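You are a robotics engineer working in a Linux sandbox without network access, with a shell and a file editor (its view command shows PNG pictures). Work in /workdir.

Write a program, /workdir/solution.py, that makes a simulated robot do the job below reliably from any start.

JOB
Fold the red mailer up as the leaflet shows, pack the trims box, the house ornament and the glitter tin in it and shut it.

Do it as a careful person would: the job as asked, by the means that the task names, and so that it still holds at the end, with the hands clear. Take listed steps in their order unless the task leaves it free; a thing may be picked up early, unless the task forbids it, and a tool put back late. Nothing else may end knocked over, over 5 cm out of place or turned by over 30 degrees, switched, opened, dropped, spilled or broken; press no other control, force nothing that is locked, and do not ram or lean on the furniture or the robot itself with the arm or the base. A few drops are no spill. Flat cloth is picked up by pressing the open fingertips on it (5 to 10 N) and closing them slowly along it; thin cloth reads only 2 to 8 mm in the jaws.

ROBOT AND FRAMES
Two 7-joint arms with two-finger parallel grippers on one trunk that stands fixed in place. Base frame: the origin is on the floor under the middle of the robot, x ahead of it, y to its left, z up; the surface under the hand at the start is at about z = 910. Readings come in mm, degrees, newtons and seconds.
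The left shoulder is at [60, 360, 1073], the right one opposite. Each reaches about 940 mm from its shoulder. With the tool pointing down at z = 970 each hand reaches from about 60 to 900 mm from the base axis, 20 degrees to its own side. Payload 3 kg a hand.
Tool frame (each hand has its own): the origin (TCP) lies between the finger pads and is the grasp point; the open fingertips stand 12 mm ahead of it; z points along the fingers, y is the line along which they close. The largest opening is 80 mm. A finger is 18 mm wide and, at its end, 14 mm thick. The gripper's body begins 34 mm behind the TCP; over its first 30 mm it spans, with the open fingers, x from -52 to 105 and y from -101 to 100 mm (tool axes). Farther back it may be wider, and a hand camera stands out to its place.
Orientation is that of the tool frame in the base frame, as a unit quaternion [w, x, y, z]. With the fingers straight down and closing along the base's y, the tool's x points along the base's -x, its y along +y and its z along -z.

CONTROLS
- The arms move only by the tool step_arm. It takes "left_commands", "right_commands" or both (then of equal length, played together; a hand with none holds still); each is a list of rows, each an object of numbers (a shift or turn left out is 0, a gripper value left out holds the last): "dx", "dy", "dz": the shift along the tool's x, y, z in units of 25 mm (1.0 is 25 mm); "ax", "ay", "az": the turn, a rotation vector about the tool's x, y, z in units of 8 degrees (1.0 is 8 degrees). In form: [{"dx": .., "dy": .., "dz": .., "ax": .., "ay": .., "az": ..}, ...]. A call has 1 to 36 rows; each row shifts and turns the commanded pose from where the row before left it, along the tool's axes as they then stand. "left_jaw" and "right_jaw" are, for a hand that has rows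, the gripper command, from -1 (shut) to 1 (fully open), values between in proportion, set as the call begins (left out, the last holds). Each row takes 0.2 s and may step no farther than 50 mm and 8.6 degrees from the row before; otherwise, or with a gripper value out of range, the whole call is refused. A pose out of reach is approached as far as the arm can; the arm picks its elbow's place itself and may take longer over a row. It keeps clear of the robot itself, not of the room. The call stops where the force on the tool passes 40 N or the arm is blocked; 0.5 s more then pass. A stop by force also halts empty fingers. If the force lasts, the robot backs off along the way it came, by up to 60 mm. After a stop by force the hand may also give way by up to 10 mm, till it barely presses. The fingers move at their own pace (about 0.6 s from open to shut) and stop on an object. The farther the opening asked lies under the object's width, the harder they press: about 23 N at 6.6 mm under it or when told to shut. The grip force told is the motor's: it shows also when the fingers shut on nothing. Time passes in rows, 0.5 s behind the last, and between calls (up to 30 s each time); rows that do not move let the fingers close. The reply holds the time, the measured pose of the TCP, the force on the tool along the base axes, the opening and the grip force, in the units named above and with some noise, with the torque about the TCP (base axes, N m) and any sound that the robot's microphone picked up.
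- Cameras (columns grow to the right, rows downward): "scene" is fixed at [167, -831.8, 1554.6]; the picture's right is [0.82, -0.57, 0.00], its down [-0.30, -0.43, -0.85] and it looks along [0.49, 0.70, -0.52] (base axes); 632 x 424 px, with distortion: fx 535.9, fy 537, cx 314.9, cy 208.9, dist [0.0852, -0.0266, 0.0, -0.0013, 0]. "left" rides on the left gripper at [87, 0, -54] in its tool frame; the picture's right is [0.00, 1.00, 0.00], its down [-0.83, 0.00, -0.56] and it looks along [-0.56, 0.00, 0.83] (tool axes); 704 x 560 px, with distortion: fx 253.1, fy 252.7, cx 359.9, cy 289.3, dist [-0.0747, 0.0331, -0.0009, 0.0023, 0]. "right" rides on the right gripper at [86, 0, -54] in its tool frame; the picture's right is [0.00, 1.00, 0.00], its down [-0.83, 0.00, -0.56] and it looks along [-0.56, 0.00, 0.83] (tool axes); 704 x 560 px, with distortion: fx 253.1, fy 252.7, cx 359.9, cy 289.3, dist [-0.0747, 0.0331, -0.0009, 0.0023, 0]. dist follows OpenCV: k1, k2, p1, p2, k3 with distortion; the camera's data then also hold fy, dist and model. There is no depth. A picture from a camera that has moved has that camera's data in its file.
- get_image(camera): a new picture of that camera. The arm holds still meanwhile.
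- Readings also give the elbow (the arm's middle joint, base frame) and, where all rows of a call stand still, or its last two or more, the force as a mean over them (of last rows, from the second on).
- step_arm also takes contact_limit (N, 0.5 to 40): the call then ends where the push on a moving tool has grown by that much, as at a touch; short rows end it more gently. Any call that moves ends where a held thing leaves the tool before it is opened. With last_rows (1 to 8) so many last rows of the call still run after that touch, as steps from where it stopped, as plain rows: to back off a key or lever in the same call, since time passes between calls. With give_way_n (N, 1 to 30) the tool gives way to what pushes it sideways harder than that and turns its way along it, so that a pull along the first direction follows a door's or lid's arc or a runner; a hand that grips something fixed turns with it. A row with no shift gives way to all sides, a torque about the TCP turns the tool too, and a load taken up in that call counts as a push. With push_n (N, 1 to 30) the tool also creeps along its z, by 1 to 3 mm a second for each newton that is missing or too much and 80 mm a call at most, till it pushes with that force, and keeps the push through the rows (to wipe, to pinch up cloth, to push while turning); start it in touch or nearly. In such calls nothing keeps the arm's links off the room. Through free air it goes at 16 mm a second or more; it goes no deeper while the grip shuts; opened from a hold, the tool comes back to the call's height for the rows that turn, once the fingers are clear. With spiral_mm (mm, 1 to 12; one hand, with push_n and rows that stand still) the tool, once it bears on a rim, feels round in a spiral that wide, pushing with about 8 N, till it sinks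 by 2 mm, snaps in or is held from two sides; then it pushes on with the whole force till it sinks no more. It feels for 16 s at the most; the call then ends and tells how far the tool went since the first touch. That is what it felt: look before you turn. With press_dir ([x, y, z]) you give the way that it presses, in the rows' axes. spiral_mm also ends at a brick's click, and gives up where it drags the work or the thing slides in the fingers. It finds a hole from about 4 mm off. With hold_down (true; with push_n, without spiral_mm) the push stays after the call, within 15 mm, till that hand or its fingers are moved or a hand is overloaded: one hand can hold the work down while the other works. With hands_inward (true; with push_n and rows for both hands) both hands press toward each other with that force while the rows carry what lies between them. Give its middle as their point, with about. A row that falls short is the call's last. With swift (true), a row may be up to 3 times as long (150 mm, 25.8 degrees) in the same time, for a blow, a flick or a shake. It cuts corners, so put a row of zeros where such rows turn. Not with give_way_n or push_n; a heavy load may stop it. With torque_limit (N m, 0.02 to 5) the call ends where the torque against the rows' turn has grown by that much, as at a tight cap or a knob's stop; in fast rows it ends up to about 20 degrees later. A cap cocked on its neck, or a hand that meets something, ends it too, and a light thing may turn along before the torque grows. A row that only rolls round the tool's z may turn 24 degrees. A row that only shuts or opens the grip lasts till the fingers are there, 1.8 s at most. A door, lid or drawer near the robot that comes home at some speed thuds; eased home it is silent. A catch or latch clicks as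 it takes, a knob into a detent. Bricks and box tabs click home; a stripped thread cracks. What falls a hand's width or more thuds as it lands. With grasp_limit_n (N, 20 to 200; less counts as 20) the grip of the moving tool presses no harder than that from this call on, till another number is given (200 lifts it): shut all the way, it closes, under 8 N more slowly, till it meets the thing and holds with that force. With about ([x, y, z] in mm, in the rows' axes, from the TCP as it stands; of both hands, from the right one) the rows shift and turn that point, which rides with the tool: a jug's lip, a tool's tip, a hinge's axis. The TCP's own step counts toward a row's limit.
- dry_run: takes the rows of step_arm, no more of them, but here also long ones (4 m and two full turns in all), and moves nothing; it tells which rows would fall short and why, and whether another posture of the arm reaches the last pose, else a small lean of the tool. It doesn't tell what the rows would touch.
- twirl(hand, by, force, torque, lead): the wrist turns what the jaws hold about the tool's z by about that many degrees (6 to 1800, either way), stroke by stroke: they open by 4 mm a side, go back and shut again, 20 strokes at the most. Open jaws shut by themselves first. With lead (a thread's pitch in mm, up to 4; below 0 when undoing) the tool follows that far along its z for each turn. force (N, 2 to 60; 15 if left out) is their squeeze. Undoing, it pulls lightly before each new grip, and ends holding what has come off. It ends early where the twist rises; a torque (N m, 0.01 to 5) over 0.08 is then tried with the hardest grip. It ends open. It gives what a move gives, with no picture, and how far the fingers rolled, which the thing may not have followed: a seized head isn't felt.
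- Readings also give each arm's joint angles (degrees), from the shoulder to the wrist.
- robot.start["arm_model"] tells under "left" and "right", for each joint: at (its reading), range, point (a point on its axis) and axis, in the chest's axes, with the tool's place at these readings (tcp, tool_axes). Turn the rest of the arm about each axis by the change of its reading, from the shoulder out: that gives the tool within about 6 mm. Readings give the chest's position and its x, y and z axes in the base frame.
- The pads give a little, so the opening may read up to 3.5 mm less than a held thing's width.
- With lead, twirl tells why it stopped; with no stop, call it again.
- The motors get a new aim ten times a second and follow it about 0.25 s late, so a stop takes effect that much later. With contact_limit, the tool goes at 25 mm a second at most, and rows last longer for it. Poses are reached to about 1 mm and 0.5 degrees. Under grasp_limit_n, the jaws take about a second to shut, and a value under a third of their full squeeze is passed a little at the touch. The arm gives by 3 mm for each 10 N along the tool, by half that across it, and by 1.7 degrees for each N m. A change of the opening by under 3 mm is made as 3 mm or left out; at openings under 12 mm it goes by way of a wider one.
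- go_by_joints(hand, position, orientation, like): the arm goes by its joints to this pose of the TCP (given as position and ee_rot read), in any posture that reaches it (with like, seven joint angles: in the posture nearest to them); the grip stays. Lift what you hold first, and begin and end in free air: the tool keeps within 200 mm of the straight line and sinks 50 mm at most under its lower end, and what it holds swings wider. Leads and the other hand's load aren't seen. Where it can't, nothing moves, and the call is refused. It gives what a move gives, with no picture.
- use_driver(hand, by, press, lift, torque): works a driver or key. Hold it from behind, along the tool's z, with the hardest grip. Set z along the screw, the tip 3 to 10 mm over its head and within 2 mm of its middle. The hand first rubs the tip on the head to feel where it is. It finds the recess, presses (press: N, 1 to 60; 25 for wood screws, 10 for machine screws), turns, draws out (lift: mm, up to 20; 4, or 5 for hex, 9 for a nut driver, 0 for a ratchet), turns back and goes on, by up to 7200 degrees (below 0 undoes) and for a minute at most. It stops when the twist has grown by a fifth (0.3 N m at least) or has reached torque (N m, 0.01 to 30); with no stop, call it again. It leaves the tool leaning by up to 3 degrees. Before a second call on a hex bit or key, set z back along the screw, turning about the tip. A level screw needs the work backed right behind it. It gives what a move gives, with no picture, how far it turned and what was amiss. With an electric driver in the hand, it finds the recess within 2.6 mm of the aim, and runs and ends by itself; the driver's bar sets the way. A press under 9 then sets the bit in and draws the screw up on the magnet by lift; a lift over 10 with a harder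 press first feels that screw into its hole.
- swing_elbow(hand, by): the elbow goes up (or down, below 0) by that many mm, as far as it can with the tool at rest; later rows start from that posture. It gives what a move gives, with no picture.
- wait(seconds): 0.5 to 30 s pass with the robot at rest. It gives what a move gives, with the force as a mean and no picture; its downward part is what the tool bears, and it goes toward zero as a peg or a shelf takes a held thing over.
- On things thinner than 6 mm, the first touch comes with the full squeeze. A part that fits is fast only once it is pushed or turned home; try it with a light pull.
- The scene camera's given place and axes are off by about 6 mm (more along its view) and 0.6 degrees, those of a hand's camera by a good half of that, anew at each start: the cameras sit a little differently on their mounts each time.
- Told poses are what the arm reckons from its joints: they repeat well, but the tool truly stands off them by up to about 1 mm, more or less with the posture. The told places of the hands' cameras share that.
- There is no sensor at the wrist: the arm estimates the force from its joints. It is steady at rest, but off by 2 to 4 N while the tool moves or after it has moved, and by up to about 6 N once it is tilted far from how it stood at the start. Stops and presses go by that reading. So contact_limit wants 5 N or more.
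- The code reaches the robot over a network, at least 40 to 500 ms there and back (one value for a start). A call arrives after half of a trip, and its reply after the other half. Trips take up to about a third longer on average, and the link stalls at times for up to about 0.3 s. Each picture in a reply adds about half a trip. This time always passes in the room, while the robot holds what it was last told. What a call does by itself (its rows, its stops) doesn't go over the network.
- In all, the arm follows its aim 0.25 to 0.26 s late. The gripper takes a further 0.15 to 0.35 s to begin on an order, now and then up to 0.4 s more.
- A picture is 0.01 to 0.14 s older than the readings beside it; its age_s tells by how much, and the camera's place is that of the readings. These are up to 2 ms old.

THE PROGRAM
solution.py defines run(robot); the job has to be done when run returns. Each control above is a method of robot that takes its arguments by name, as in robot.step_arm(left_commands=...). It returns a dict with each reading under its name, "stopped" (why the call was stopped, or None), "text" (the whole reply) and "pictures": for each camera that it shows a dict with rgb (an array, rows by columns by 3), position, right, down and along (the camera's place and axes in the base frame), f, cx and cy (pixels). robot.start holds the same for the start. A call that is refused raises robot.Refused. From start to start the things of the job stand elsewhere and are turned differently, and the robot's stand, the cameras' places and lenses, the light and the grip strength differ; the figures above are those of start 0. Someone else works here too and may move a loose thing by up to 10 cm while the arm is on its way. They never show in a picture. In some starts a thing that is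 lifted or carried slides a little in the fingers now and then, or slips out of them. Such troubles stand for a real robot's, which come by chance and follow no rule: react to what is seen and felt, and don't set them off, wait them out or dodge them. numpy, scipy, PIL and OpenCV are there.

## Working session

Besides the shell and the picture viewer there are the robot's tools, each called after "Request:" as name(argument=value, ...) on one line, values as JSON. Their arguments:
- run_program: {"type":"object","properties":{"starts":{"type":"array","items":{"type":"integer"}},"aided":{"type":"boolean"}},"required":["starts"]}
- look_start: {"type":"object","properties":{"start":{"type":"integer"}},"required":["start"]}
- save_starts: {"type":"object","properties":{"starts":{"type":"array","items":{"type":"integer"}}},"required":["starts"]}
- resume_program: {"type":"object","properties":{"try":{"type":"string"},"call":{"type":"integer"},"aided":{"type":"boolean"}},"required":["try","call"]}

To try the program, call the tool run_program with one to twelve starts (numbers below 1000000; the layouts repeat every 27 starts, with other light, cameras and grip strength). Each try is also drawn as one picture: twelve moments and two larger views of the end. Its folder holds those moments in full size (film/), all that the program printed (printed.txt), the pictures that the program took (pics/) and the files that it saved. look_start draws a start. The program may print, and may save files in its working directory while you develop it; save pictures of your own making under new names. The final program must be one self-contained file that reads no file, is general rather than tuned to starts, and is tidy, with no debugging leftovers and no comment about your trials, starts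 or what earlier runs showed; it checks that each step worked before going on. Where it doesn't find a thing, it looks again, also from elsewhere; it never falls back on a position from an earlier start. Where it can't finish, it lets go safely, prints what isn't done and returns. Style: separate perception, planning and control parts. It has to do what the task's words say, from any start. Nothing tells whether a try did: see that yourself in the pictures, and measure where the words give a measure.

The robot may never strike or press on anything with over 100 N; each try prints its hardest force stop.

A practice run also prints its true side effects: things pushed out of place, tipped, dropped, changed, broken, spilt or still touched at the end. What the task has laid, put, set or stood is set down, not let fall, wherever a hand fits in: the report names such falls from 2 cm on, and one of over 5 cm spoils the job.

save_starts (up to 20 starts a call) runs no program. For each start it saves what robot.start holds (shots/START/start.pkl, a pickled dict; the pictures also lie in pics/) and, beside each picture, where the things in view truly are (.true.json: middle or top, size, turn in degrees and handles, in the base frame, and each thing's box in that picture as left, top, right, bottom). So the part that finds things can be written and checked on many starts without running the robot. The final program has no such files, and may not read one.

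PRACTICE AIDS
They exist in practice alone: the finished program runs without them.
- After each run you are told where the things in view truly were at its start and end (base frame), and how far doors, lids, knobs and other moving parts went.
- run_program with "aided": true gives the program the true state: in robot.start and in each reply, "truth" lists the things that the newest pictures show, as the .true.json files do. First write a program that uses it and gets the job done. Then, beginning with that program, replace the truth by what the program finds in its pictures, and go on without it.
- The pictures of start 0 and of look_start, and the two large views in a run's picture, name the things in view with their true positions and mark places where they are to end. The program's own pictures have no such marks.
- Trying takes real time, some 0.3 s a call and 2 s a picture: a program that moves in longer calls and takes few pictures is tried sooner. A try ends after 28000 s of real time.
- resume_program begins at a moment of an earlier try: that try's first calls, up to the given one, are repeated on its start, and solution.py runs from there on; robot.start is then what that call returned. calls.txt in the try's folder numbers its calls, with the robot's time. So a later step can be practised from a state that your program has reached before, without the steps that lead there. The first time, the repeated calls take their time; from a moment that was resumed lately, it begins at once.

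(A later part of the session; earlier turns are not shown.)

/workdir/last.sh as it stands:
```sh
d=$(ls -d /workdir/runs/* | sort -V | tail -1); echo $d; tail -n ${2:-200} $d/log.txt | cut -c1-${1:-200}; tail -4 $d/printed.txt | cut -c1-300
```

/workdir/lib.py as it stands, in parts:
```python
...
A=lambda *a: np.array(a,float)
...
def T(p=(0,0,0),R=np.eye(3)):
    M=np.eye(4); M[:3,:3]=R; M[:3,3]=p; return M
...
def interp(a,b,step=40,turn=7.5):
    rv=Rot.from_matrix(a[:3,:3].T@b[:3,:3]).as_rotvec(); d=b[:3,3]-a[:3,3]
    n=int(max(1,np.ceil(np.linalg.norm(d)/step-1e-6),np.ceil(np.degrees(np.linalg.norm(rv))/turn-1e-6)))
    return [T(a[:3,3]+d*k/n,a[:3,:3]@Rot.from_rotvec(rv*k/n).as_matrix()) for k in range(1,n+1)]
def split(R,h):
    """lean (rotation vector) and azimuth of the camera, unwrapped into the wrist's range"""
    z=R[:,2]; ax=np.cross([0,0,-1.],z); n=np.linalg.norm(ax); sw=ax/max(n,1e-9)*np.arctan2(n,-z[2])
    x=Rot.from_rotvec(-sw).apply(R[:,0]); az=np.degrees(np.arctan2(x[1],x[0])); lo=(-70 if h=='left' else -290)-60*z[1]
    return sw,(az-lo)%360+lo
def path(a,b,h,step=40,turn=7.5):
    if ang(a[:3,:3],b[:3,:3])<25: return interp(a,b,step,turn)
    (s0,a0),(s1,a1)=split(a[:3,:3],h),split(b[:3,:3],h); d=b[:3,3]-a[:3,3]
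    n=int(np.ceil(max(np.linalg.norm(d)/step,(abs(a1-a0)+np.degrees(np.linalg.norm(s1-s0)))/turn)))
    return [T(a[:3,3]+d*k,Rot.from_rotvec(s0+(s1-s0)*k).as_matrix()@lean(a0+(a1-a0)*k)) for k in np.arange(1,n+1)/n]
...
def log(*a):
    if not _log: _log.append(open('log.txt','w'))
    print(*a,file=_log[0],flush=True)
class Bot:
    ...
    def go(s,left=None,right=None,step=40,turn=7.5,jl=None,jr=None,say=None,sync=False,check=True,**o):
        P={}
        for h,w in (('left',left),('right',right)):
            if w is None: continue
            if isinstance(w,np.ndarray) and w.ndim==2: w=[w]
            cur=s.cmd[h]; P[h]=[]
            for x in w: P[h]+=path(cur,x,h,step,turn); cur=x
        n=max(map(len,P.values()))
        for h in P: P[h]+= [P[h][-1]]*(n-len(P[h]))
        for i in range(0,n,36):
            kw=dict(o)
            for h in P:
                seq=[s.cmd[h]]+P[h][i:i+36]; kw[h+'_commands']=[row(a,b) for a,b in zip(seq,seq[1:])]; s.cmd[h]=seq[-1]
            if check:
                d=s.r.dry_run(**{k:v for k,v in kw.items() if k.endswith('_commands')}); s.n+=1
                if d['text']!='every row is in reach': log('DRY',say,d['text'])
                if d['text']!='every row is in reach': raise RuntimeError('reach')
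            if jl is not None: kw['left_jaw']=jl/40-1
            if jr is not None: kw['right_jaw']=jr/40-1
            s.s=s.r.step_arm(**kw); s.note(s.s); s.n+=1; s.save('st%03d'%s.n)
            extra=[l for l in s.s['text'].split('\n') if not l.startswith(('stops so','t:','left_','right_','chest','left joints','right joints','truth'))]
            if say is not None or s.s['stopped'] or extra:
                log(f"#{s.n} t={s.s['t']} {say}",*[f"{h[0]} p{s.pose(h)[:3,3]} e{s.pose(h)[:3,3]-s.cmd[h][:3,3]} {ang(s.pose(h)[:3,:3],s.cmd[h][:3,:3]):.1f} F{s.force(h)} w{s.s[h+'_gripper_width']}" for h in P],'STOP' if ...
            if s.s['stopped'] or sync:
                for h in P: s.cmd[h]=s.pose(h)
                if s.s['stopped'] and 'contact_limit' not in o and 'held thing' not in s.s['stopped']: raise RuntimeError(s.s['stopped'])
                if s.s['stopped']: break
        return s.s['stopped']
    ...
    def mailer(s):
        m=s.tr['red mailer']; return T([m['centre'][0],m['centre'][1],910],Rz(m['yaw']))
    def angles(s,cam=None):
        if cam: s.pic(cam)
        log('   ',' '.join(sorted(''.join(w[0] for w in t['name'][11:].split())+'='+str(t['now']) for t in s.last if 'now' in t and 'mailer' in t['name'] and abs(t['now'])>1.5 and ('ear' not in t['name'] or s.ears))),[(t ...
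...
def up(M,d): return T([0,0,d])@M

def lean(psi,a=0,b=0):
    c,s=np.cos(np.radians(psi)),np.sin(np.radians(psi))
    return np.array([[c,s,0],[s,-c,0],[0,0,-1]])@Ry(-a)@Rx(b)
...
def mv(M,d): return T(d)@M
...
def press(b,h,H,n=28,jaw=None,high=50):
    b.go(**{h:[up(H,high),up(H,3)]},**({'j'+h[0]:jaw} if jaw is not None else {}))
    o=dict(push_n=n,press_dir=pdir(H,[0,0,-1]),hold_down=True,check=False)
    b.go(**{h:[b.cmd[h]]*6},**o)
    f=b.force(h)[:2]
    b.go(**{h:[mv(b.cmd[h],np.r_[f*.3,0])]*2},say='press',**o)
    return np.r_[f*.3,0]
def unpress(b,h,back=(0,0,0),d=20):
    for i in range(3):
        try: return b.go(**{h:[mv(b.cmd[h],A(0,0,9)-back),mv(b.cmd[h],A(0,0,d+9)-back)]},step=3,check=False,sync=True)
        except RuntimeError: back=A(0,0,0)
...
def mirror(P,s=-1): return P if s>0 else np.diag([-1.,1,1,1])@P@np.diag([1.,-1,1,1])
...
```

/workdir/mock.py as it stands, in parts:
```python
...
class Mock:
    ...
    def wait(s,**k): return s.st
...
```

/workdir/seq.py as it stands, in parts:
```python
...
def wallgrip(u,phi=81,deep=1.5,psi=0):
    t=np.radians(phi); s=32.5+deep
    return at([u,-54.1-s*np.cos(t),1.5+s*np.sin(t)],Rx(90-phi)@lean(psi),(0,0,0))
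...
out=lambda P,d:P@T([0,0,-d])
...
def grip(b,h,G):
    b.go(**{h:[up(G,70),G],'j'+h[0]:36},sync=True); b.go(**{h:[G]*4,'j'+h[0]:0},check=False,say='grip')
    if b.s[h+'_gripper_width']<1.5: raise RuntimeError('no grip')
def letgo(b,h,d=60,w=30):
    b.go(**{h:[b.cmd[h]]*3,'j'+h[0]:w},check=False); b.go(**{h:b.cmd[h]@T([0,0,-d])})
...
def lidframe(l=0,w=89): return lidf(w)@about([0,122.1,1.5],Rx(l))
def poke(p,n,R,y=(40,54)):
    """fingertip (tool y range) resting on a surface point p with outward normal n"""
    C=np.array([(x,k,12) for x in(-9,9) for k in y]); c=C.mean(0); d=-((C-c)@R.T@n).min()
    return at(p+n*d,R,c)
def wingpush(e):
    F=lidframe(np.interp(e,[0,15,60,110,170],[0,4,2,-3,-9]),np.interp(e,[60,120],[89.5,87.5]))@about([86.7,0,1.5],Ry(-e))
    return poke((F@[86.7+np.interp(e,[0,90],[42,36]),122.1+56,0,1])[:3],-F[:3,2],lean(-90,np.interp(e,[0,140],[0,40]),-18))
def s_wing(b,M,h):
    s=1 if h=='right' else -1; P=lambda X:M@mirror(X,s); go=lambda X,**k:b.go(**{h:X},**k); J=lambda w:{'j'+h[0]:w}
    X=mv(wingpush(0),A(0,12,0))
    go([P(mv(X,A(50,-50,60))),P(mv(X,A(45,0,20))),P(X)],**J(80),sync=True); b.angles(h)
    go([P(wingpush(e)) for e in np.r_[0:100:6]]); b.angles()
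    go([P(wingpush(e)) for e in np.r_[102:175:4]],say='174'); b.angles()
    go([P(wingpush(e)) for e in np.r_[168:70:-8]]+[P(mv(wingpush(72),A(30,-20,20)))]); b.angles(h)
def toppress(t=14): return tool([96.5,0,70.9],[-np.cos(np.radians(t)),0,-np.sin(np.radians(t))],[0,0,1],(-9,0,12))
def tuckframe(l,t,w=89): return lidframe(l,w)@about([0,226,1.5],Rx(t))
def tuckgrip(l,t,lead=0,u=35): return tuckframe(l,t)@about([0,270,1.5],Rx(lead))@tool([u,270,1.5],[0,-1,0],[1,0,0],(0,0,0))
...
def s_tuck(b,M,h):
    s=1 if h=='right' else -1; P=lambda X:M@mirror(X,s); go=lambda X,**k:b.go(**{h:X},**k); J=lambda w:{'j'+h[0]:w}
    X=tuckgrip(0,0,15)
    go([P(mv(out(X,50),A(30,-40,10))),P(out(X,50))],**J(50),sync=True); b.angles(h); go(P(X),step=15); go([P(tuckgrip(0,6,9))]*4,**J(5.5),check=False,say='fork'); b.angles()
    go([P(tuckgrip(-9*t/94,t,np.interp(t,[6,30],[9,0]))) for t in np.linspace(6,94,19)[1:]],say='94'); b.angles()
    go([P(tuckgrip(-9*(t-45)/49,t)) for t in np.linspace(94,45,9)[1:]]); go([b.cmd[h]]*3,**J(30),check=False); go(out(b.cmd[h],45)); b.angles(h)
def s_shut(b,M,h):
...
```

Request:
resume_program(try="075_start2", call=302, aided=true)

```text
start 2: the program crashed; ended at 523 s after 7 calls; force stops 1, the hardest at 40 N; side effects: mailer left roll is still touched; mailer left dust is still touched; picture: runs/076_start2/film.png
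truly, at the start (base frame, mm): red mailer middle [630.0, 126.0, 911.0], turned -92.0 degrees; trims box middle [798.0, -95.0, 919.0], turned 25.0 degrees; red mailer inside top [634.0, 126.0, 913.0], turned -92.0 degrees; house ornament middle [500.0, -160.0, 919.0], turned -166.0 degrees; glitter tin middle [640.0, -185.0, 919.0], turned -36.0 degrees; red door gable middle [502.0, -350.0, 975.0], turned -135.0 degrees; window wall middle [442.0, -290.0, 949.0], turned -135.0 degrees; window wall middle [472.0, -320.0, 949.0], turned -135.0 degrees; snowy tree middle [565.0, -257.0, 957.0], turned -90.0 degrees; blue window gable middle [531.0, -380.0, 975.0], turned -135.0 degrees; red mailer left front ear middle [546.0, 248.0, 911.0], turned to -0.0 degrees (shut 90.0, open 0.0); red mailer front wall middle [542.0, 129.0, 911.0], turned to 0.0 degrees (shut 90.0, open 0.0); snowy tree middle [618.0, -310.0, 957.0], turned -90.0 degrees; red mailer left outer wall middle [633.0, 259.0, 911.0], turned to -0.0 degrees (shut 90.0, open 0.0); wall holder middle [487.0, -335.0, 919.0], turned -135.0 degrees; red mailer left wall top middle [634.0, 296.0, 911.0], turned to 0.0 degrees (shut 90.0, open 0.0)
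truly, at the end (base frame, mm): red mailer middle [567.0, 56.0, 912.0], turned -93.0 degrees; trims box middle [798.0, -95.0, 919.0], turned 25.0 degrees; red mailer inside top [571.0, 56.0, 913.0], turned -93.0 degrees; house ornament middle [500.0, -160.0, 919.0], turned -167.0 degrees; glitter tin middle [640.0, -185.0, 919.0], turned -36.0 degrees; red mailer left front ear middle [541.0, 153.0, 944.0], turned to 89.5 degrees (shut 90.0, open 0.0); red mailer left wall top middle [571.0, 151.0, 980.0], turned to 92.0 degrees (shut 90.0, open 0.0); red mailer right wall top middle [561.0, -39.0, 980.0], turned to 82.1 degrees (shut 90.0, open 0.0); red mailer left inner wall middle [571.0, 148.0, 946.0], turned to 87.5 degrees (shut 90.0, open 0.0); red mailer left outer wall middle [571.0, 155.0, 946.0], turned to 89.6 degrees (shut 90.0, open 0.0); red mailer front wall middle [512.0, 59.0, 945.0], turned to 89.5 degrees (shut 90.0, open 0.0); red mailer right lid wing middle [616.0, -59.0, 1032.0], turned to -0.8 degrees (shut 90.0, open 0.0); red mailer left lid wing middle [601.0, 135.0, 1032.0], turned to 105.9 degrees (shut 90.0, open 0.0); red mailer right outer wall middle [561.0, -42.0, 946.0], turned to 89.6 degrees (shut 90.0, open 0.0); red mailer right inner wall middle [562.0, -35.0, 947.0], turned to 97.3 degrees (shut 90.0, open 0.0); red mailer left back ear middle [602.0, 150.0, 945.0], turned to 89.5 degrees (shut 90.0, open 0.0)
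truly, parts that move: red mailer left front ear turns from 90 (shut) to 0 (open) degrees: -0 at the start, -0 to 161.2 on the way, 89.5 at the end; red mailer front wall turns from 90 (shut) to 0 (open) degrees: 0 at the start, 0 to 89.5 on the way, 89.5 at the end; red mailer left outer wall turns from 90 (shut) to 0 (open) degrees: -0 at the start, -0 to 90.4 on the way, 89.6 at the end; red mailer left wall top turns from 90 (shut) to 0 (open) degrees: 0 at the start, 0 to 99.3 on the way, 92 at the end; red mailer right wall top turns from 90 (shut) to 0 (open) degrees: 81.9 at the start, 81.9 to 82.1 on the way, 82.1 at the end; red mailer right inner wall turns from 90 (shut) to 0 (open) degrees: 97.4 at the start, 97.3 to 97.4 on the way, 97.3 at the end; red mailer right outer wall turns from 90 (shut) to 0 (open) degrees: 89.6 at the start, 89.6 to 89.6 on the way, 89.6 at the end; red mailer right front ear turns from 90 (shut) to 0 (open) degrees: 89.5 at the start, 89.5 to 89.5 on the way, 89.5 at the end
Traceback (most recent call last):
  File "solution.py", line 6, in run
    grip(b,'left',M@mirror(wallgrip(40,89))); s_wing(b,M,'right'); letgo(b,'left'); b.go(left=mv(b.cmd['left'],A(-60,60,60))); b.angles('left'); M=b.mailer()
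    ~~~~^^^^^^^^^^^^^^^^^^^^^^^^^^^^^^^^^^^^
  File "/workdir/seq.py", line 132, in grip
    b.go(**{h:[up(G,70),G],'j'+h[0]:36},sync=True); b.go(**{h:[G]*4,'j'+h[0]:0},check=False,say='grip')
    ~~~~^^^^^^^^^^^^^^^^^^^^^^^^^^^^^^^^^^^^^^^^^^
  File "/workdir/lib.py", line 69, in go
    if s.s['stopped'] and 'contact_limit' not in o and 'held thing' not in s.s['stopped']: raise RuntimeError(s.s['stopped'])
                                                                                           ^^^^^^^^^^^^^^^^^^^^^^^^^^^^^^^^^^
RuntimeError: stopped in row 15 (left hand): the force on the tool passed its limit at 40 N (the readings are from after the stop); the commanded pose is now the measured one
```

```bash
cd /workdir; bash last.sh; tail -20 runs/075_start2/log.txt | cut -c1-200; grep -n "" runs/075_start2/calls.txt | sed -n '295,325p' | cut -c1-160
```

```text
/workdir/runs/076_start2
    bw=89.1 fw=89.5 riw=97.3 row=89.6 rwt=82.1 [([553.0, 114.0, 911.0], -83.0, 0)]
#7 t=523.0 None l p[495.8 145.3 992.7] e[ 2.  -1.7 47.2] 0.8 F[-3.4  0.8  5. ] w35.4 STOP stopped in row 15 (left hand): the force on the tool passed its limit at 40 N (the readings are from after the
  File "/workdir/lib.py", line 69, in go
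    if s.s['stopped'] and 'contact_limit' not in o and 'held thing' not in s.s['stopped']: raise RuntimeError(s.s['stopped'])
                                                                                           ^^^^^^^^^^^^^^^^^^^^^^^^^^^^^^^^^^
RuntimeError: stopped in row 15 (left hand): the force on the tool passed its limit at 40 N (the readings are from after the stop); the commanded pose is now the measured one
    bw=88.2 fw=89.4 liw=109.7 llw=111.9 low=90.0 lwt=69.3 rwt=82.0 [([550.0, 116.0, 911.0], -82.0, 0)]
#60 t=495.8 press l p[527.7 208.9 951.4] e[ 0.9 -0.3 12. ] 0.4 F[-8.4  4.2 29.6] w9.9 
    bw=88.2 fw=89.4 liw=109.7 llw=111.9 low=90.0 lwt=69.3 rwt=82.0 [([550.0, 116.0, 911.0], -83.0, 0)]
#61 t=497.3 ease l p[527.4 209.1 951.6] e[ 0.6 -0.1  0.6] 0.6 F[-0.1  0.3  3.3] w9.9 
    bw=88.2 fw=89.4 liw=109.8 llw=112.0 low=89.9 lwt=69.2 rwt=82.0 [([550.0, 116.0, 912.0], -82.0, 0)]
#63 t=501.0 light l p[526.8 209.2 951.7] e[-0.   0.  -0.3] 0.4 F[-0.3 -0.3 -0.4] w9.4 
    bw=88.2 fw=89.4 liw=109.2 llw=110.6 low=90.0 lwt=70.8 rwt=82.0 [([550.0, 116.0, 912.0], -83.0, 0)]
#64 t=502.6 press l p[527.  208.8 950.5] e[ 0.2 -0.4  6.5] 0.2 F[-6.6  0.7 14.2] w9.7  heard: click, click
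    bw=88.3 fw=89.4 liw=99.3 llw=111.3 low=90.0 lwt=81.0 rwt=82.0 [([551.0, 116.0, 911.0], -82.0, 0)]
#65 t=504.2 press l p[527.1 209.2 949.2] e[ 0.3  0.  11.2] 0.3 F[-6.6  2.7 26.9] w9.7 
    bw=88.7 fw=89.4 liw=90.6 llw=111.7 low=89.7 lwt=89.8 rwt=82.0 [([551.0, 116.0, 911.0], -82.0, 0)]
#66 t=505.7 press l p[527.2 209.2 949.1] e[ 0.4  0.  12.6] 0.3 F[-7.1  2.8 29.4] w9.7 
    bw=88.7 fw=89.4 liw=90.3 llw=111.7 low=89.8 lwt=90.1 rwt=82.0 [([551.0, 116.0, 911.0], -82.0, 0)]
#67 t=507.3 ease l p[526.9 209.  949.9] e[ 0.1 -0.2 -1.1] 0.5 F[-2.1  0.9 -0.3] w9.4 
    bw=88.9 fw=89.4 liw=90.2 llw=112.0 low=89.6 lwt=90.2 rwt=82.0 [([551.0, 116.0, 912.0], -82.0, 0)]
    bw=89.1 fw=89.5 liw=90.2 llw=100.1 low=89.6 lwt=89.2 rwt=82.1 [([553.0, 114.0, 911.0], -83.0, 0)]
== pack 73
#83 t=530.5 grip r p[798.7 -97.  930.5] e[ 0.1 -0.7  0.6] 0.4 F[-0.9  1.5  0.3] w48.3 
#85 t=533.4 lift r p[ 760.4  -96.8 1039.7] e[ 0.3 -0.5 -0.2] 0.4 F[0.1 0.5 0.1] w48.3 
#90 t=541.6 down r p[ 553.2  149.8 1015.1] e[ 7.2 -9.2 74.4] 5.7 F[-0.6  4.8  1. ] w48.3 STOP stopped in row 8 (right hand): the force on the tool passed its limit at 51 N (the readings are from after
295:295 505.7 s step_arm
296:296 507.3 s step_arm
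297:297 509.1 s step_arm
298:298 509.7 s dry_run
299:299 511.1 s step_arm
300:300 511.5 s get_image
301:301 512.2 s dry_run
302:302 514.4 s step_arm
303:303 514.8 s dry_run
304:304 518.5 s step_arm
305:305 519.0 s get_image
306:306 519.7 s get_image
307:307 520.4 s dry_run
308:308 525.2 s step_arm
309:309 525.7 s get_image
310:310 526.4 s dry_run
311:311 528.4 s step_arm
312:312 530.5 s step_arm
313:313 531.0 s dry_run
314:314 533.4 s step_arm
315:315 533.8 s dry_run
316:316 538.2 s step_arm
317:317 538.7 s get_image
318:318 539.3 s dry_run
319:319 541.6 s step_arm
```

View /workdir/runs/076_start2/film.png

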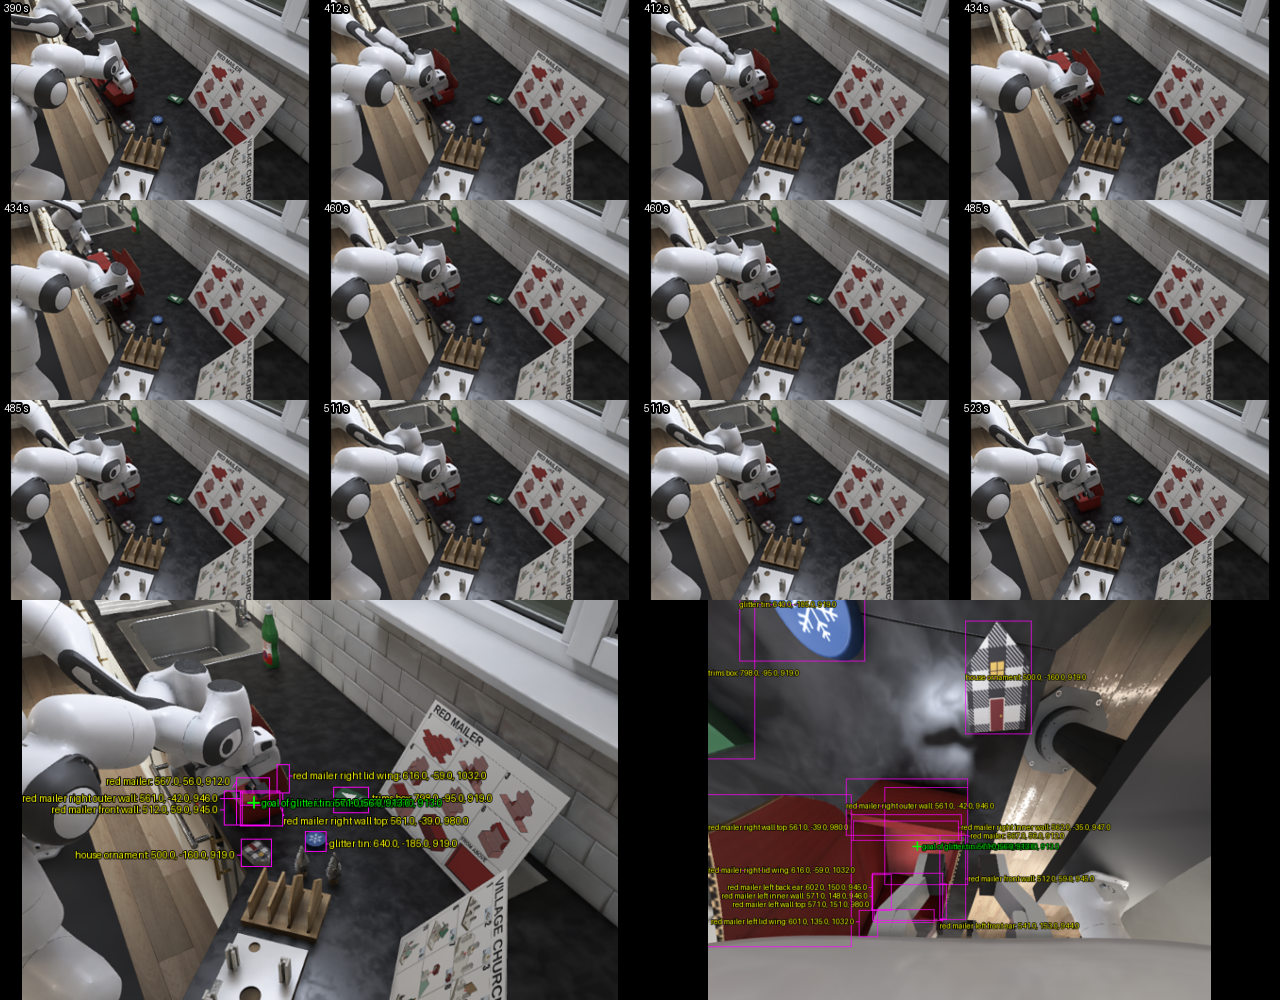

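```bash
cd /workdir; cat >> seq.py <<'E'
def lobby(b,M,h,R=None):
    s=1 if h=='right' else -1; p=(M@[210*s,-150,170,1])[:3]
    b.go(**{h:[T(p,b.cmd[h][:3,:3])]+([T(p,R[:3,:3])] if R is not None else [])})
E
cat > solution.py <<'E'
import sys; sys.path.insert(0,'/workdir')
from seq import *
def run(robot):
    b=Bot(robot); b.ears=False; M=T([553,114,910],Rz(-83))
    G=M@mirror(wallgrip(40,89))
    b.go(left=b.cmd['left']@T([0,0,-20])); lobby(b,M,'left',G); b.angles('left'); M=b.mailer(); b.go(left=mv(G,A(-70,0,80)))
    lobby(b,M,'right',M@wingpush(0))
    grip(b,'left',G); s_wing(b,M,'right'); letgo(b,'left'); b.go(left=mv(b.cmd['left'],A(-70,0,20))); lobby(b,M,'left',M@mirror(tuckgrip(0,0,15))); b.angles('left'); M=b.mailer()
    log('== hold',b.n); H=M@toppress(); b.go(right=[mv(b.cmd['right'],M[:3,0]*80),mv(H,M[:3,0]*60+A(0,0,60))],jr=60); press(b,'right',H,16,high=20); b.angles('left')
    log('== tuck',b.n); s_tuck(b,M,'left'); log('== shut',b.n); s_shut(b,M,'left')
E
python3 mock.py /workdir/runs/076_start2/first.pkl 2>&1 | tail
```

```text
ok 41 calls
```

Request:
resume_program(try="075_start2", call=302, aided=true)

```text
start 2: the program ran to its end; ended at 637 s after 79 calls; force stops 0; side effects: mailer right side is still touched; mailer right roll is still touched; picture: runs/077_start2/film.png
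truly, at the start (base frame, mm): red mailer middle [630.0, 126.0, 911.0], turned -92.0 degrees; trims box middle [798.0, -95.0, 919.0], turned 25.0 degrees; red mailer inside top [634.0, 126.0, 913.0], turned -92.0 degrees; house ornament middle [500.0, -160.0, 919.0], turned -166.0 degrees; glitter tin middle [640.0, -185.0, 919.0], turned -36.0 degrees; red door gable middle [502.0, -350.0, 975.0], turned -135.0 degrees; window wall middle [442.0, -290.0, 949.0], turned -135.0 degrees; window wall middle [472.0, -320.0, 949.0], turned -135.0 degrees; snowy tree middle [565.0, -257.0, 957.0], turned -90.0 degrees; blue window gable middle [531.0, -380.0, 975.0], turned -135.0 degrees; red mailer left front ear middle [546.0, 248.0, 911.0], turned to -0.0 degrees (shut 90.0, open 0.0); red mailer front wall middle [542.0, 129.0, 911.0], turned to 0.0 degrees (shut 90.0, open 0.0); snowy tree middle [618.0, -310.0, 957.0], turned -90.0 degrees; red mailer left outer wall middle [633.0, 259.0, 911.0], turned to -0.0 degrees (shut 90.0, open 0.0); wall holder middle [487.0, -335.0, 919.0], turned -135.0 degrees; red mailer left wall top middle [634.0, 296.0, 911.0], turned to 0.0 degrees (shut 90.0, open 0.0)
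truly, at the end (base frame, mm): red mailer middle [568.0, 121.0, 911.0], turned -90.0 degrees; trims box middle [798.0, -95.0, 919.0], turned 25.0 degrees; house ornament middle [500.0, -160.0, 919.0], turned -167.0 degrees; glitter tin middle [640.0, -185.0, 919.0], turned -36.0 degrees; red mailer right wall top middle [568.0, 26.0, 980.0], turned to 82.2 degrees (shut 90.0, open 0.0); red mailer right lid wing middle [563.0, 35.0, 989.0], turned to 93.5 degrees (shut 90.0, open 0.0); red mailer tuck flap middle [505.0, 121.0, 1041.0], turned to 34.5 degrees (shut 90.0, open 0.0); red mailer right outer wall middle [568.0, 22.0, 946.0], turned to 89.9 degrees (shut 90.0, open 0.0); red mailer right inner wall middle [568.0, 29.0, 947.0], turned to 97.1 degrees (shut 90.0, open 0.0); red mailer lid middle [578.0, 121.0, 1010.0], turned to 53.4 degrees (shut 90.0, open 0.0); red mailer left lid wing middle [565.0, 204.0, 990.0], turned to 98.0 degrees (shut 90.0, open 0.0); red mailer back wall middle [622.0, 120.0, 946.0], turned to 91.0 degrees (shut 90.0, open 0.0); red mailer front wall middle [515.0, 121.0, 945.0], turned to 90.4 degrees (shut 90.0, open 0.0); red mailer left wall top middle [569.0, 216.0, 980.0], turned to 88.9 degrees (shut 90.0, open 0.0); red mailer left inner wall middle [569.0, 212.0, 946.0], turned to 90.5 degrees (shut 90.0, open 0.0); red mailer left outer wall middle [569.0, 219.0, 946.0], turned to 89.6 degrees (shut 90.0, open 0.0)
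truly, parts that move: red mailer left front ear turns from 90 (shut) to 0 (open) degrees: -0 at the start, -0 to 89.5 on the way, 89.5 at the end; red mailer front wall turns from 90 (shut) to 0 (open) degrees: 0 at the start, 0 to 91 on the way, 90.4 at the end; red mailer left outer wall turns from 90 (shut) to 0 (open) degrees: -0 at the start, -0 to 89.6 on the way, 89.6 at the end; red mailer left wall top turns from 90 (shut) to 0 (open) degrees: 0 at the start, 0 to 89.2 on the way, 88.9 at the end; red mailer right wall top turns from 90 (shut) to 0 (open) degrees: 82.1 at the start, 82.1 to 82.2 on the way, 82.2 at the end; red mailer right lid wing turns from 90 (shut) to 0 (open) degrees: -0.8 at the start, -0.8 to 172 on the way, 93.5 at the end; red mailer right outer wall turns from 90 (shut) to 0 (open) degrees: 89.6 at the start, 89.6 to 90.3 on the way, 89.9 at the end; red mailer right inner wall turns from 90 (shut) to 0 (open) degrees: 97.3 at the start, 97.1 to 97.3 on the way, 97.1 at the end
```

```bash
cd /workdir; bash last.sh
```

```text
/workdir/runs/077_start2
    fw=89.5 llw=98.5 low=89.6 lwt=89.2 riw=97.3 row=89.6 rwt=82.1 [([553.0, 114.0, 911.0], -83.0, 0)]
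#12 t=533.8 grip l p[494.2 146.8 945.6] e[ 0.4 -0.2  0.1] 0.3 F[-2.3  4.8  5.5] w2.8 
    bw=89.3 fw=90.0 liw=90.2 llw=98.3 low=89.6 lwt=89.2 row=89.6 rwt=82.1 [([553.0, 111.0, 912.0], -83.0, 1)]
    bw=91.1 fw=91.0 liw=90.2 low=89.6 lwt=89.2 riw=97.3 rlw=95.4 row=89.7 rwt=82.1 [([553.0, 112.0, 914.0], -82.0, 2)]
#19 t=547.9 174 r p[ 623.2   22.6 1034.6] e[-0.3  0.8  0.3] 0.3 F[-2.3  3.   0.7] w80.0 
    fw=89.1 l=-7.0 liw=90.2 low=89.6 lwt=89.2 riw=97.3 rlw=172.0 row=89.6 rwt=82.1 [([554.0, 113.0, 911.0], -82.0, 0)]
    bw=89.0 fw=89.3 liw=90.2 llw=98.3 low=89.6 lwt=89.2 rlw=93.8 row=89.6 rwt=82.1 [([553.0, 112.0, 912.0], -83.0, 0)]
    bw=89.1 fw=89.4 lwt=89.2 riw=97.3 rlw=93.8 row=89.6 rwt=82.1 [([553.0, 111.0, 911.0], -83.0, 0)]
== hold 30
#36 t=575.1 press r p[567.7   5.8 990.7] e[ 1.5 -0.4 -4.8] 0.4 F[ 0.8  1.2 16.6] w60.0 
    bw=89.2 fw=89.4 llw=98.2 lwt=89.1 riw=97.2 rlw=93.7 row=90.3 rwt=82.1 [([553.0, 113.0, 911.0], -83.0, 0)]
== tuck 37
    bw=89.2 fw=89.4 llw=98.2 riw=97.2 rlw=93.7 row=90.3 rwt=82.1 [([552.0, 113.0, 911.0], -83.0, 0)]
#43 t=583.5 fork l p[ 601.3  152.4 1127.6] e[-0.3  0.2  0.4] 0.3 F[-1.9  1.4 -1.3] w6.7 
    bw=89.3 fw=89.4 llw=98.2 riw=97.2 rlw=93.7 row=90.3 rwt=82.1 [([552.0, 113.0, 911.0], -83.0, 0)]
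#45 t=586.9 94 l p[ 583.4  150.1 1121.6] e[ 5.3  0.8 35.2] 43.2 F[-4.  -0.6  0.4] w7.6 STOP stopped in row 9 (left hand): the held thing left the tool; the commanded pose is now the measured one
    bw=89.0 fw=89.4 l=2.5 llw=98.2 riw=97.2 rlw=93.7 row=90.3 rwt=82.1 tf=22.8 [([553.0, 113.0, 911.0], -83.0, 0)]
#47 t=590.4 None l p[ 574.8  148.8 1106.3] e[-0.3 -0.2 -8.7] 11.2 F[ 0.  -0.1 -1.1] w6.9 STOP stopped in row 11 (left hand): the held thing left the tool; the commanded pose is now the measured one
    bw=90.4 fw=89.4 llw=98.2 lwt=89.1 riw=97.2 rlw=93.7 row=89.6 rwt=82.1 tf=31.7 [([551.0, 116.0, 912.0], -82.0, 0)]
== shut 51
    bw=89.6 fw=89.4 llw=98.2 lwt=89.1 riw=97.2 rlw=93.7 row=89.6 rwt=82.1 tf=44.7 [([551.0, 116.0, 911.0], -82.0, 0)]
#56 t=602.1 16 l p[ 545.   130.7 1087.9] e[ 0.1  0.5 -0.9] 0.4 F[ 3.4 -0.3  0.5] w80.0 
    bw=91.1 fw=89.4 l=11.7 llw=98.2 lwt=89.0 riw=97.2 rlw=93.7 row=89.7 rwt=82.1 tf=35.5 [([551.0, 116.0, 911.0], -82.0, 0)]
#58 t=604.6 33 l p[ 521.1  127.2 1076.6] e[ 0.  -0.  -0.6] 0.5 F[1.  1.4 1.5] w80.0 
    bw=91.1 fw=89.5 l=29.2 llw=98.2 lwt=89.0 riw=97.2 rlw=93.7 row=89.7 rwt=82.1 tf=31.6 [([551.0, 116.0, 911.0], -82.0, 0)]
#60 t=607.3 50 l p[ 505.7  126.2 1064. ] e[-0.1  0.8 -0.6] 0.5 F[-0.1 -0.3  3.3] w79.8 
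    bw=91.1 fw=89.5 l=46.6 llw=98.2 lwt=89.0 riw=97.2 rlw=93.7 row=89.6 rwt=82.1 tf=31.6 [([551.0, 116.0, 911.0], -82.0, 0)]
    bw=91.1 fw=89.5 l=46.9 llw=98.1 lwt=89.0 riw=97.2 rlw=93.6 row=89.6 rwt=82.1 tf=45.1 [([551.0, 116.0, 911.0], -82.0, 0)]
#63 t=610.9 tuck 52 l p[ 530.7  128.6 1042.8] e[-0.4  0.1  0.2] 0.7 F[-4.2  0.5  4.6] w72.7 
    bw=90.8 fw=89.5 l=47.3 llw=98.1 lwt=89.0 riw=97.2 rlw=93.6 row=89.6 rwt=82.2 tf=56.0 [([551.0, 116.0, 911.0], -82.0, 0)]
#64 t=612.6 tuck 72 l p[ 530.4  129.  1036.8] e[-0.9  0.5 -0.4] 0.7 F[-5.1  0.5  7.3] w66.5 
    bw=89.8 fw=89.5 l=52.1 llw=98.1 lwt=89.0 riw=97.2 rlw=93.6 row=89.6 rwt=82.2 tf=66.4 [([553.0, 116.0, 911.0], -83.0, 0)]
#65 t=614.2 tuck 90 l p[ 532.3  129.6 1032.4] e[-0.8  0.9 -0.7] 0.6 F[-4.8  2.5  3.3] w59.1 
    fw=89.5 l=55.8 liw=90.4 llw=98.1 lwt=89.0 riw=97.1 rlw=93.6 row=90.0 rwt=82.2 tf=72.5 [([559.0, 117.0, 912.0], -86.0, 0)]
#66 t=615.7 tuck 103 l p[ 534.   129.9 1030.1] e[-1.2  0.9 -0.6] 0.5 F[-7.4  2.2  4. ] w52.9 
    fw=89.5 l=58.0 liw=90.5 llw=98.1 lwt=88.9 riw=97.1 rlw=93.6 row=90.0 rwt=82.2 tf=79.1 [([562.0, 118.0, 912.0], -87.0, 0)]
#67 t=617.3 tuck 112 l p[ 536.1  130.1 1028.8] e[-0.9  0.9 -0.6] 0.5 F[-5.9  0.4  3.4] w47.6 
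    bw=88.9 fw=89.5 l=60.1 llw=98.0 lwt=88.9 riw=97.1 rlw=93.6 row=90.0 rwt=82.2 tf=81.1 [([566.0, 120.0, 912.0], -89.0, 0)]
#69 t=619.5 58 l p[ 529.5  129.1 1019.2] e[-1.3  0.7 -0.1] 0.7 F[-5.2  4.   2.4] w47.4 
    fw=89.5 l=67.6 liw=90.5 llw=98.0 lwt=88.9 riw=97.1 rlw=93.6 row=90.1 rwt=82.2 tf=76.8 [([567.0, 120.0, 912.0], -90.0, 0)]
#71 t=621.7 66 l p[ 525.3  128.9 1008. ] e[-0.7  1.1 -0.5] 0.8 F[-4.6  3.   3.5] w47.4 
    fw=89.5 l=74.9 liw=90.5 llw=98.0 lwt=88.9 riw=97.1 rlw=93.6 row=89.9 rwt=82.2 tf=74.9 [([568.0, 121.0, 912.0], -90.0, 0)]
    fw=89.5 l=71.8 llw=98.0 lwt=88.9 riw=97.1 rlw=93.6 row=89.8 rwt=82.2 tf=52.1 [([568.0, 121.0, 911.0], -90.0, 0)]
#75 t=628.1 shut l p[517.5 127.  998.4] e[0.8 0.3 5.9] 1.2 F[-3.   1.3 14.4] w60.7 
    fw=89.8 l=86.7 llw=98.0 lwt=88.9 riw=97.1 rlw=93.6 row=89.8 rwt=82.2 tf=34.3 [([568.0, 121.0, 911.0], -90.0, 0)]
    fw=90.3 l=86.8 llw=98.0 lwt=88.9 riw=97.1 rlw=93.6 row=89.8 rwt=82.2 tf=34.3 [([568.0, 121.0, 911.0], -90.0, 0)]
    bw=91.1 fw=90.4 l=53.4 llw=98.0 lwt=88.9 riw=97.1 rlw=93.5 row=89.9 rwt=82.2 tf=34.5 [([568.0, 121.0, 911.0], -90.0, 0)]
```

```bash
cd /workdir; python3 - <<'E'
s=open('lib.py').read()
s=s.replace("""        for i in range(0,n,36):
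            kw=dict(o)""","""        i=-36
        while (i:=i+36)<n:
            kw=dict(o)""")
s=s.replace("""                if s.s['stopped']: break""","""                if s.s['stopped'] and 'held thing' in s.s['stopped']: i+=int(s.s['stopped'].split('row ')[1].split()[0].rstrip(':'))-37; check=False; continue
                if s.s['stopped']: break""")
s=s.replace("seq=[s.cmd[h]]+P[h][i:i+36];","seq=[s.cmd[h]]+P[h][i:i+36]; seq[1]=interp(seq[0],seq[1],49,8.5)[0];")
open('lib.py','w').write(s)
E
cat >> seq.py <<'E'
def s_tuck(b,M,h):
    s=1 if h=='right' else -1; P=lambda X:M@mirror(X,s); go=lambda X,**k:b.go(**{h:X},**k); J=lambda w:{'j'+h[0]:w}
    X=tuckgrip(0,0,15,0)
    go([P(mv(out(X,50),A(30,-40,10))),P(out(X,50))],**J(50),sync=True); b.angles(h); go(P(X),step=15); go([P(tuckgrip(0,6,9,0))]*4,**J(5.5),check=False,say='fork'); b.angles()
    go([P(tuckgrip(-9*t/100,t,np.interp(t,[6,100],[9,14]),0)) for t in np.linspace(6,100,19)[1:]],say='100'); b.angles()
    go([P(tuckgrip(-9*(t-52)/48,t,14*(t-52)/48,0)) for t in np.linspace(100,52,11)[1:]]); go([b.cmd[h]]*3,**J(30),check=False); go(out(b.cmd[h],45)); b.angles(h)
def steer(l,t,d=32,u=-20):
    F=tuckframe(l,t); return poke((F@[u,226+d,0,1])[:3],-F[:3,2],lean(-90,np.interp(l+t,[55,165],[0,40])),(-14,14))
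def lidpress(l,u=-20,d=18):
    F=lidframe(l); return poke((F@[u,226-d,0,1])[:3],-F[:3,2],lean(-90,5),(-14,14))
def s_shut(b,M,h):
    s=1 if h=='right' else -1; P=lambda X:M@mirror(X,s); go=lambda X,**k:b.go(**{h:X},**k); J=lambda w:{'j'+h[0]:w}
    X=steer(-4,48); tk=lambda l:np.interp(l,[-4,10,50,58,68],[48,70,114,114,108])
    go([P(mv(X,A(0,-70,35))),P(up(X,25)),P(X)],**J(0),sync=True); b.angles(h)
    for l0,l1 in((-4,10),(10,25),(25,40),(40,50),(50,56),(56,62),(62,68)): go([P(steer(l,tk(l))) for l in np.linspace(l0,l1,7)[1:]],say='%d %d'%(l1,tk(l1))); b.angles()
    go(P(mv(b.cmd[h] if 0 else steer(68,108),A(0,-14,4))),step=3); b.angles(); b.angles(h)
    go([P(mv(steer(68,108),A(0,-25,70))),P(lidpress(45))]); b.angles(h)
    for l0,l1 in((45,76),(76,86),(86,90),(90,93)): go([P(lidpress(l)) for l in np.linspace(l0,l1,7)[1:]],say=str(l1)); b.angles()
    go([b.cmd[h]]*20,check=False); b.angles(); go(up(b.cmd[h],90),step=10); b.angles(h)
E
cat > solution.py <<'E'
import sys; sys.path.insert(0,'/workdir')
from seq import *
def run(robot):
    b=Bot(robot); b.ears=False; b.angles('left'); M=b.mailer()
    b.go(right=mv(b.cmd['right'],M[:3,0]*40)); lobby(b,M,'right',M@tuckgrip(0,0,15))
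    H=M@mirror(toppress(17)); b.go(left=[mv(H,-M[:3,0]*90+A(0,0,90))],jl=70); press(b,'left',H,22,high=20); b.angles('right'); M=b.mailer()
    log('== tuck',b.n); s_tuck(b,M,'right'); log('== shut',b.n); s_shut(b,M,'right')
    unpress(b,'left',d=60); b.r.wait(seconds=30); b.angles('right'); b.angles('left')
E
ls runs/077_start2/*.pkl | sed -n 10,20p;  python3 mock.py /workdir/runs/077_start2/st029.pkl 2>&1 | tail
```

```text
runs/077_start2/st019.pkl
runs/077_start2/st021.pkl
runs/077_start2/st023.pkl
runs/077_start2/st025.pkl
runs/077_start2/st027.pkl
runs/077_start2/st029.pkl
runs/077_start2/st032.pkl
runs/077_start2/st034.pkl
runs/077_start2/st035.pkl
runs/077_start2/st036.pkl
runs/077_start2/st039.pkl
ok 30 calls
```

Request:
resume_program(try="077_start2", call=331, aided=true)

```text
start 2: the program ran to its end; ended at 697 s after 66 calls; force stops 0; side effects: none; picture: runs/078_start2/film.png
truly, at the start (base frame, mm): red mailer middle [630.0, 126.0, 911.0], turned -92.0 degrees; trims box middle [798.0, -95.0, 919.0], turned 25.0 degrees; red mailer inside top [634.0, 126.0, 913.0], turned -92.0 degrees; house ornament middle [500.0, -160.0, 919.0], turned -166.0 degrees; glitter tin middle [640.0, -185.0, 919.0], turned -36.0 degrees; red door gable middle [502.0, -350.0, 975.0], turned -135.0 degrees; window wall middle [442.0, -290.0, 949.0], turned -135.0 degrees; window wall middle [472.0, -320.0, 949.0], turned -135.0 degrees; snowy tree middle [565.0, -257.0, 957.0], turned -90.0 degrees; blue window gable middle [531.0, -380.0, 975.0], turned -135.0 degrees; red mailer left front ear middle [546.0, 248.0, 911.0], turned to -0.0 degrees (shut 90.0, open 0.0); red mailer front wall middle [542.0, 129.0, 911.0], turned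 to 0.0 degrees (shut 90.0, open 0.0); snowy tree middle [618.0, -310.0, 957.0], turned -90.0 degrees; red mailer left outer wall middle [633.0, 259.0, 911.0], turned to -0.0 degrees (shut 90.0, open 0.0); wall holder middle [487.0, -335.0, 919.0], turned -135.0 degrees; red mailer left wall top middle [634.0, 296.0, 911.0], turned to 0.0 degrees (shut 90.0, open 0.0)
truly, at the end (base frame, mm): red mailer middle [581.0, 111.0, 911.0], turned -70.0 degrees; trims box middle [798.0, -95.0, 919.0], turned 25.0 degrees; red mailer inside top [585.0, 112.0, 913.0], turned -70.0 degrees; house ornament middle [500.0, -160.0, 919.0], turned -167.0 degrees; glitter tin middle [640.0, -185.0, 919.0], turned -36.0 degrees; red mailer tuck flap middle [522.0, 89.0, 1034.0], turned to 45.9 degrees (shut 90.0, open 0.0); red mailer left lid wing middle [548.0, 188.0, 989.0], turned to 98.2 degrees (shut 90.0, open 0.0); red mailer left wall top middle [548.0, 200.0, 979.0], turned to 94.2 degrees (shut 90.0, open 0.0); red mailer lid middle [590.0, 114.0, 1010.0], turned to 54.0 degrees (shut 90.0, open 0.0); red mailer left outer wall middle [547.0, 203.0, 946.0], turned to 89.6 degrees (shut 90.0, open 0.0); red mailer left inner wall middle [549.0, 197.0, 946.0], turned to 85.2 degrees (shut 90.0, open 0.0); red mailer front wall middle [531.0, 92.0, 945.0], turned to 90.8 degrees (shut 90.0, open 0.0); red mailer right lid wing middle [606.0, 29.0, 989.0], turned to 93.6 degrees (shut 90.0, open 0.0); red mailer back wall middle [631.0, 129.0, 946.0], turned to 91.0 degrees (shut 90.0, open 0.0); red mailer right wall top middle [614.0, 22.0, 980.0], turned to 82.3 degrees (shut 90.0, open 0.0); red mailer right outer wall middle [615.0, 18.0, 946.0], turned to 89.6 degrees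 (shut 90.0, open 0.0)
truly, parts that move: red mailer left front ear turns from 90 (shut) to 0 (open) degrees: -0 at the start, -0 to 89.5 on the way, 89.5 at the end; red mailer front wall turns from 90 (shut) to 0 (open) degrees: 0 at the start, 0 to 91.1 on the way, 90.8 at the end; red mailer left outer wall turns from 90 (shut) to 0 (open) degrees: -0 at the start, -0 to 90.3 on the way, 89.6 at the end; red mailer left wall top turns from 90 (shut) to 0 (open) degrees: 0 at the start, 0 to 94.9 on the way, 94.2 at the end; red mailer right wall top turns from 90 (shut) to 0 (open) degrees: 82.1 at the start, 82.1 to 82.3 on the way, 82.3 at the end; red mailer right lid wing turns from 90 (shut) to 0 (open) degrees: -0.8 at the start, -0.8 to 172 on the way, 93.6 at the end; red mailer right outer wall turns from 90 (shut) to 0 (open) degrees: 89.6 at the start, 89.6 to 89.7 on the way, 89.6 at the end; red mailer right inner wall turns from 90 (shut) to 0 (open) degrees: 97.3 at the start, 97.1 to 97.3 on the way, 97.1 at the end
```

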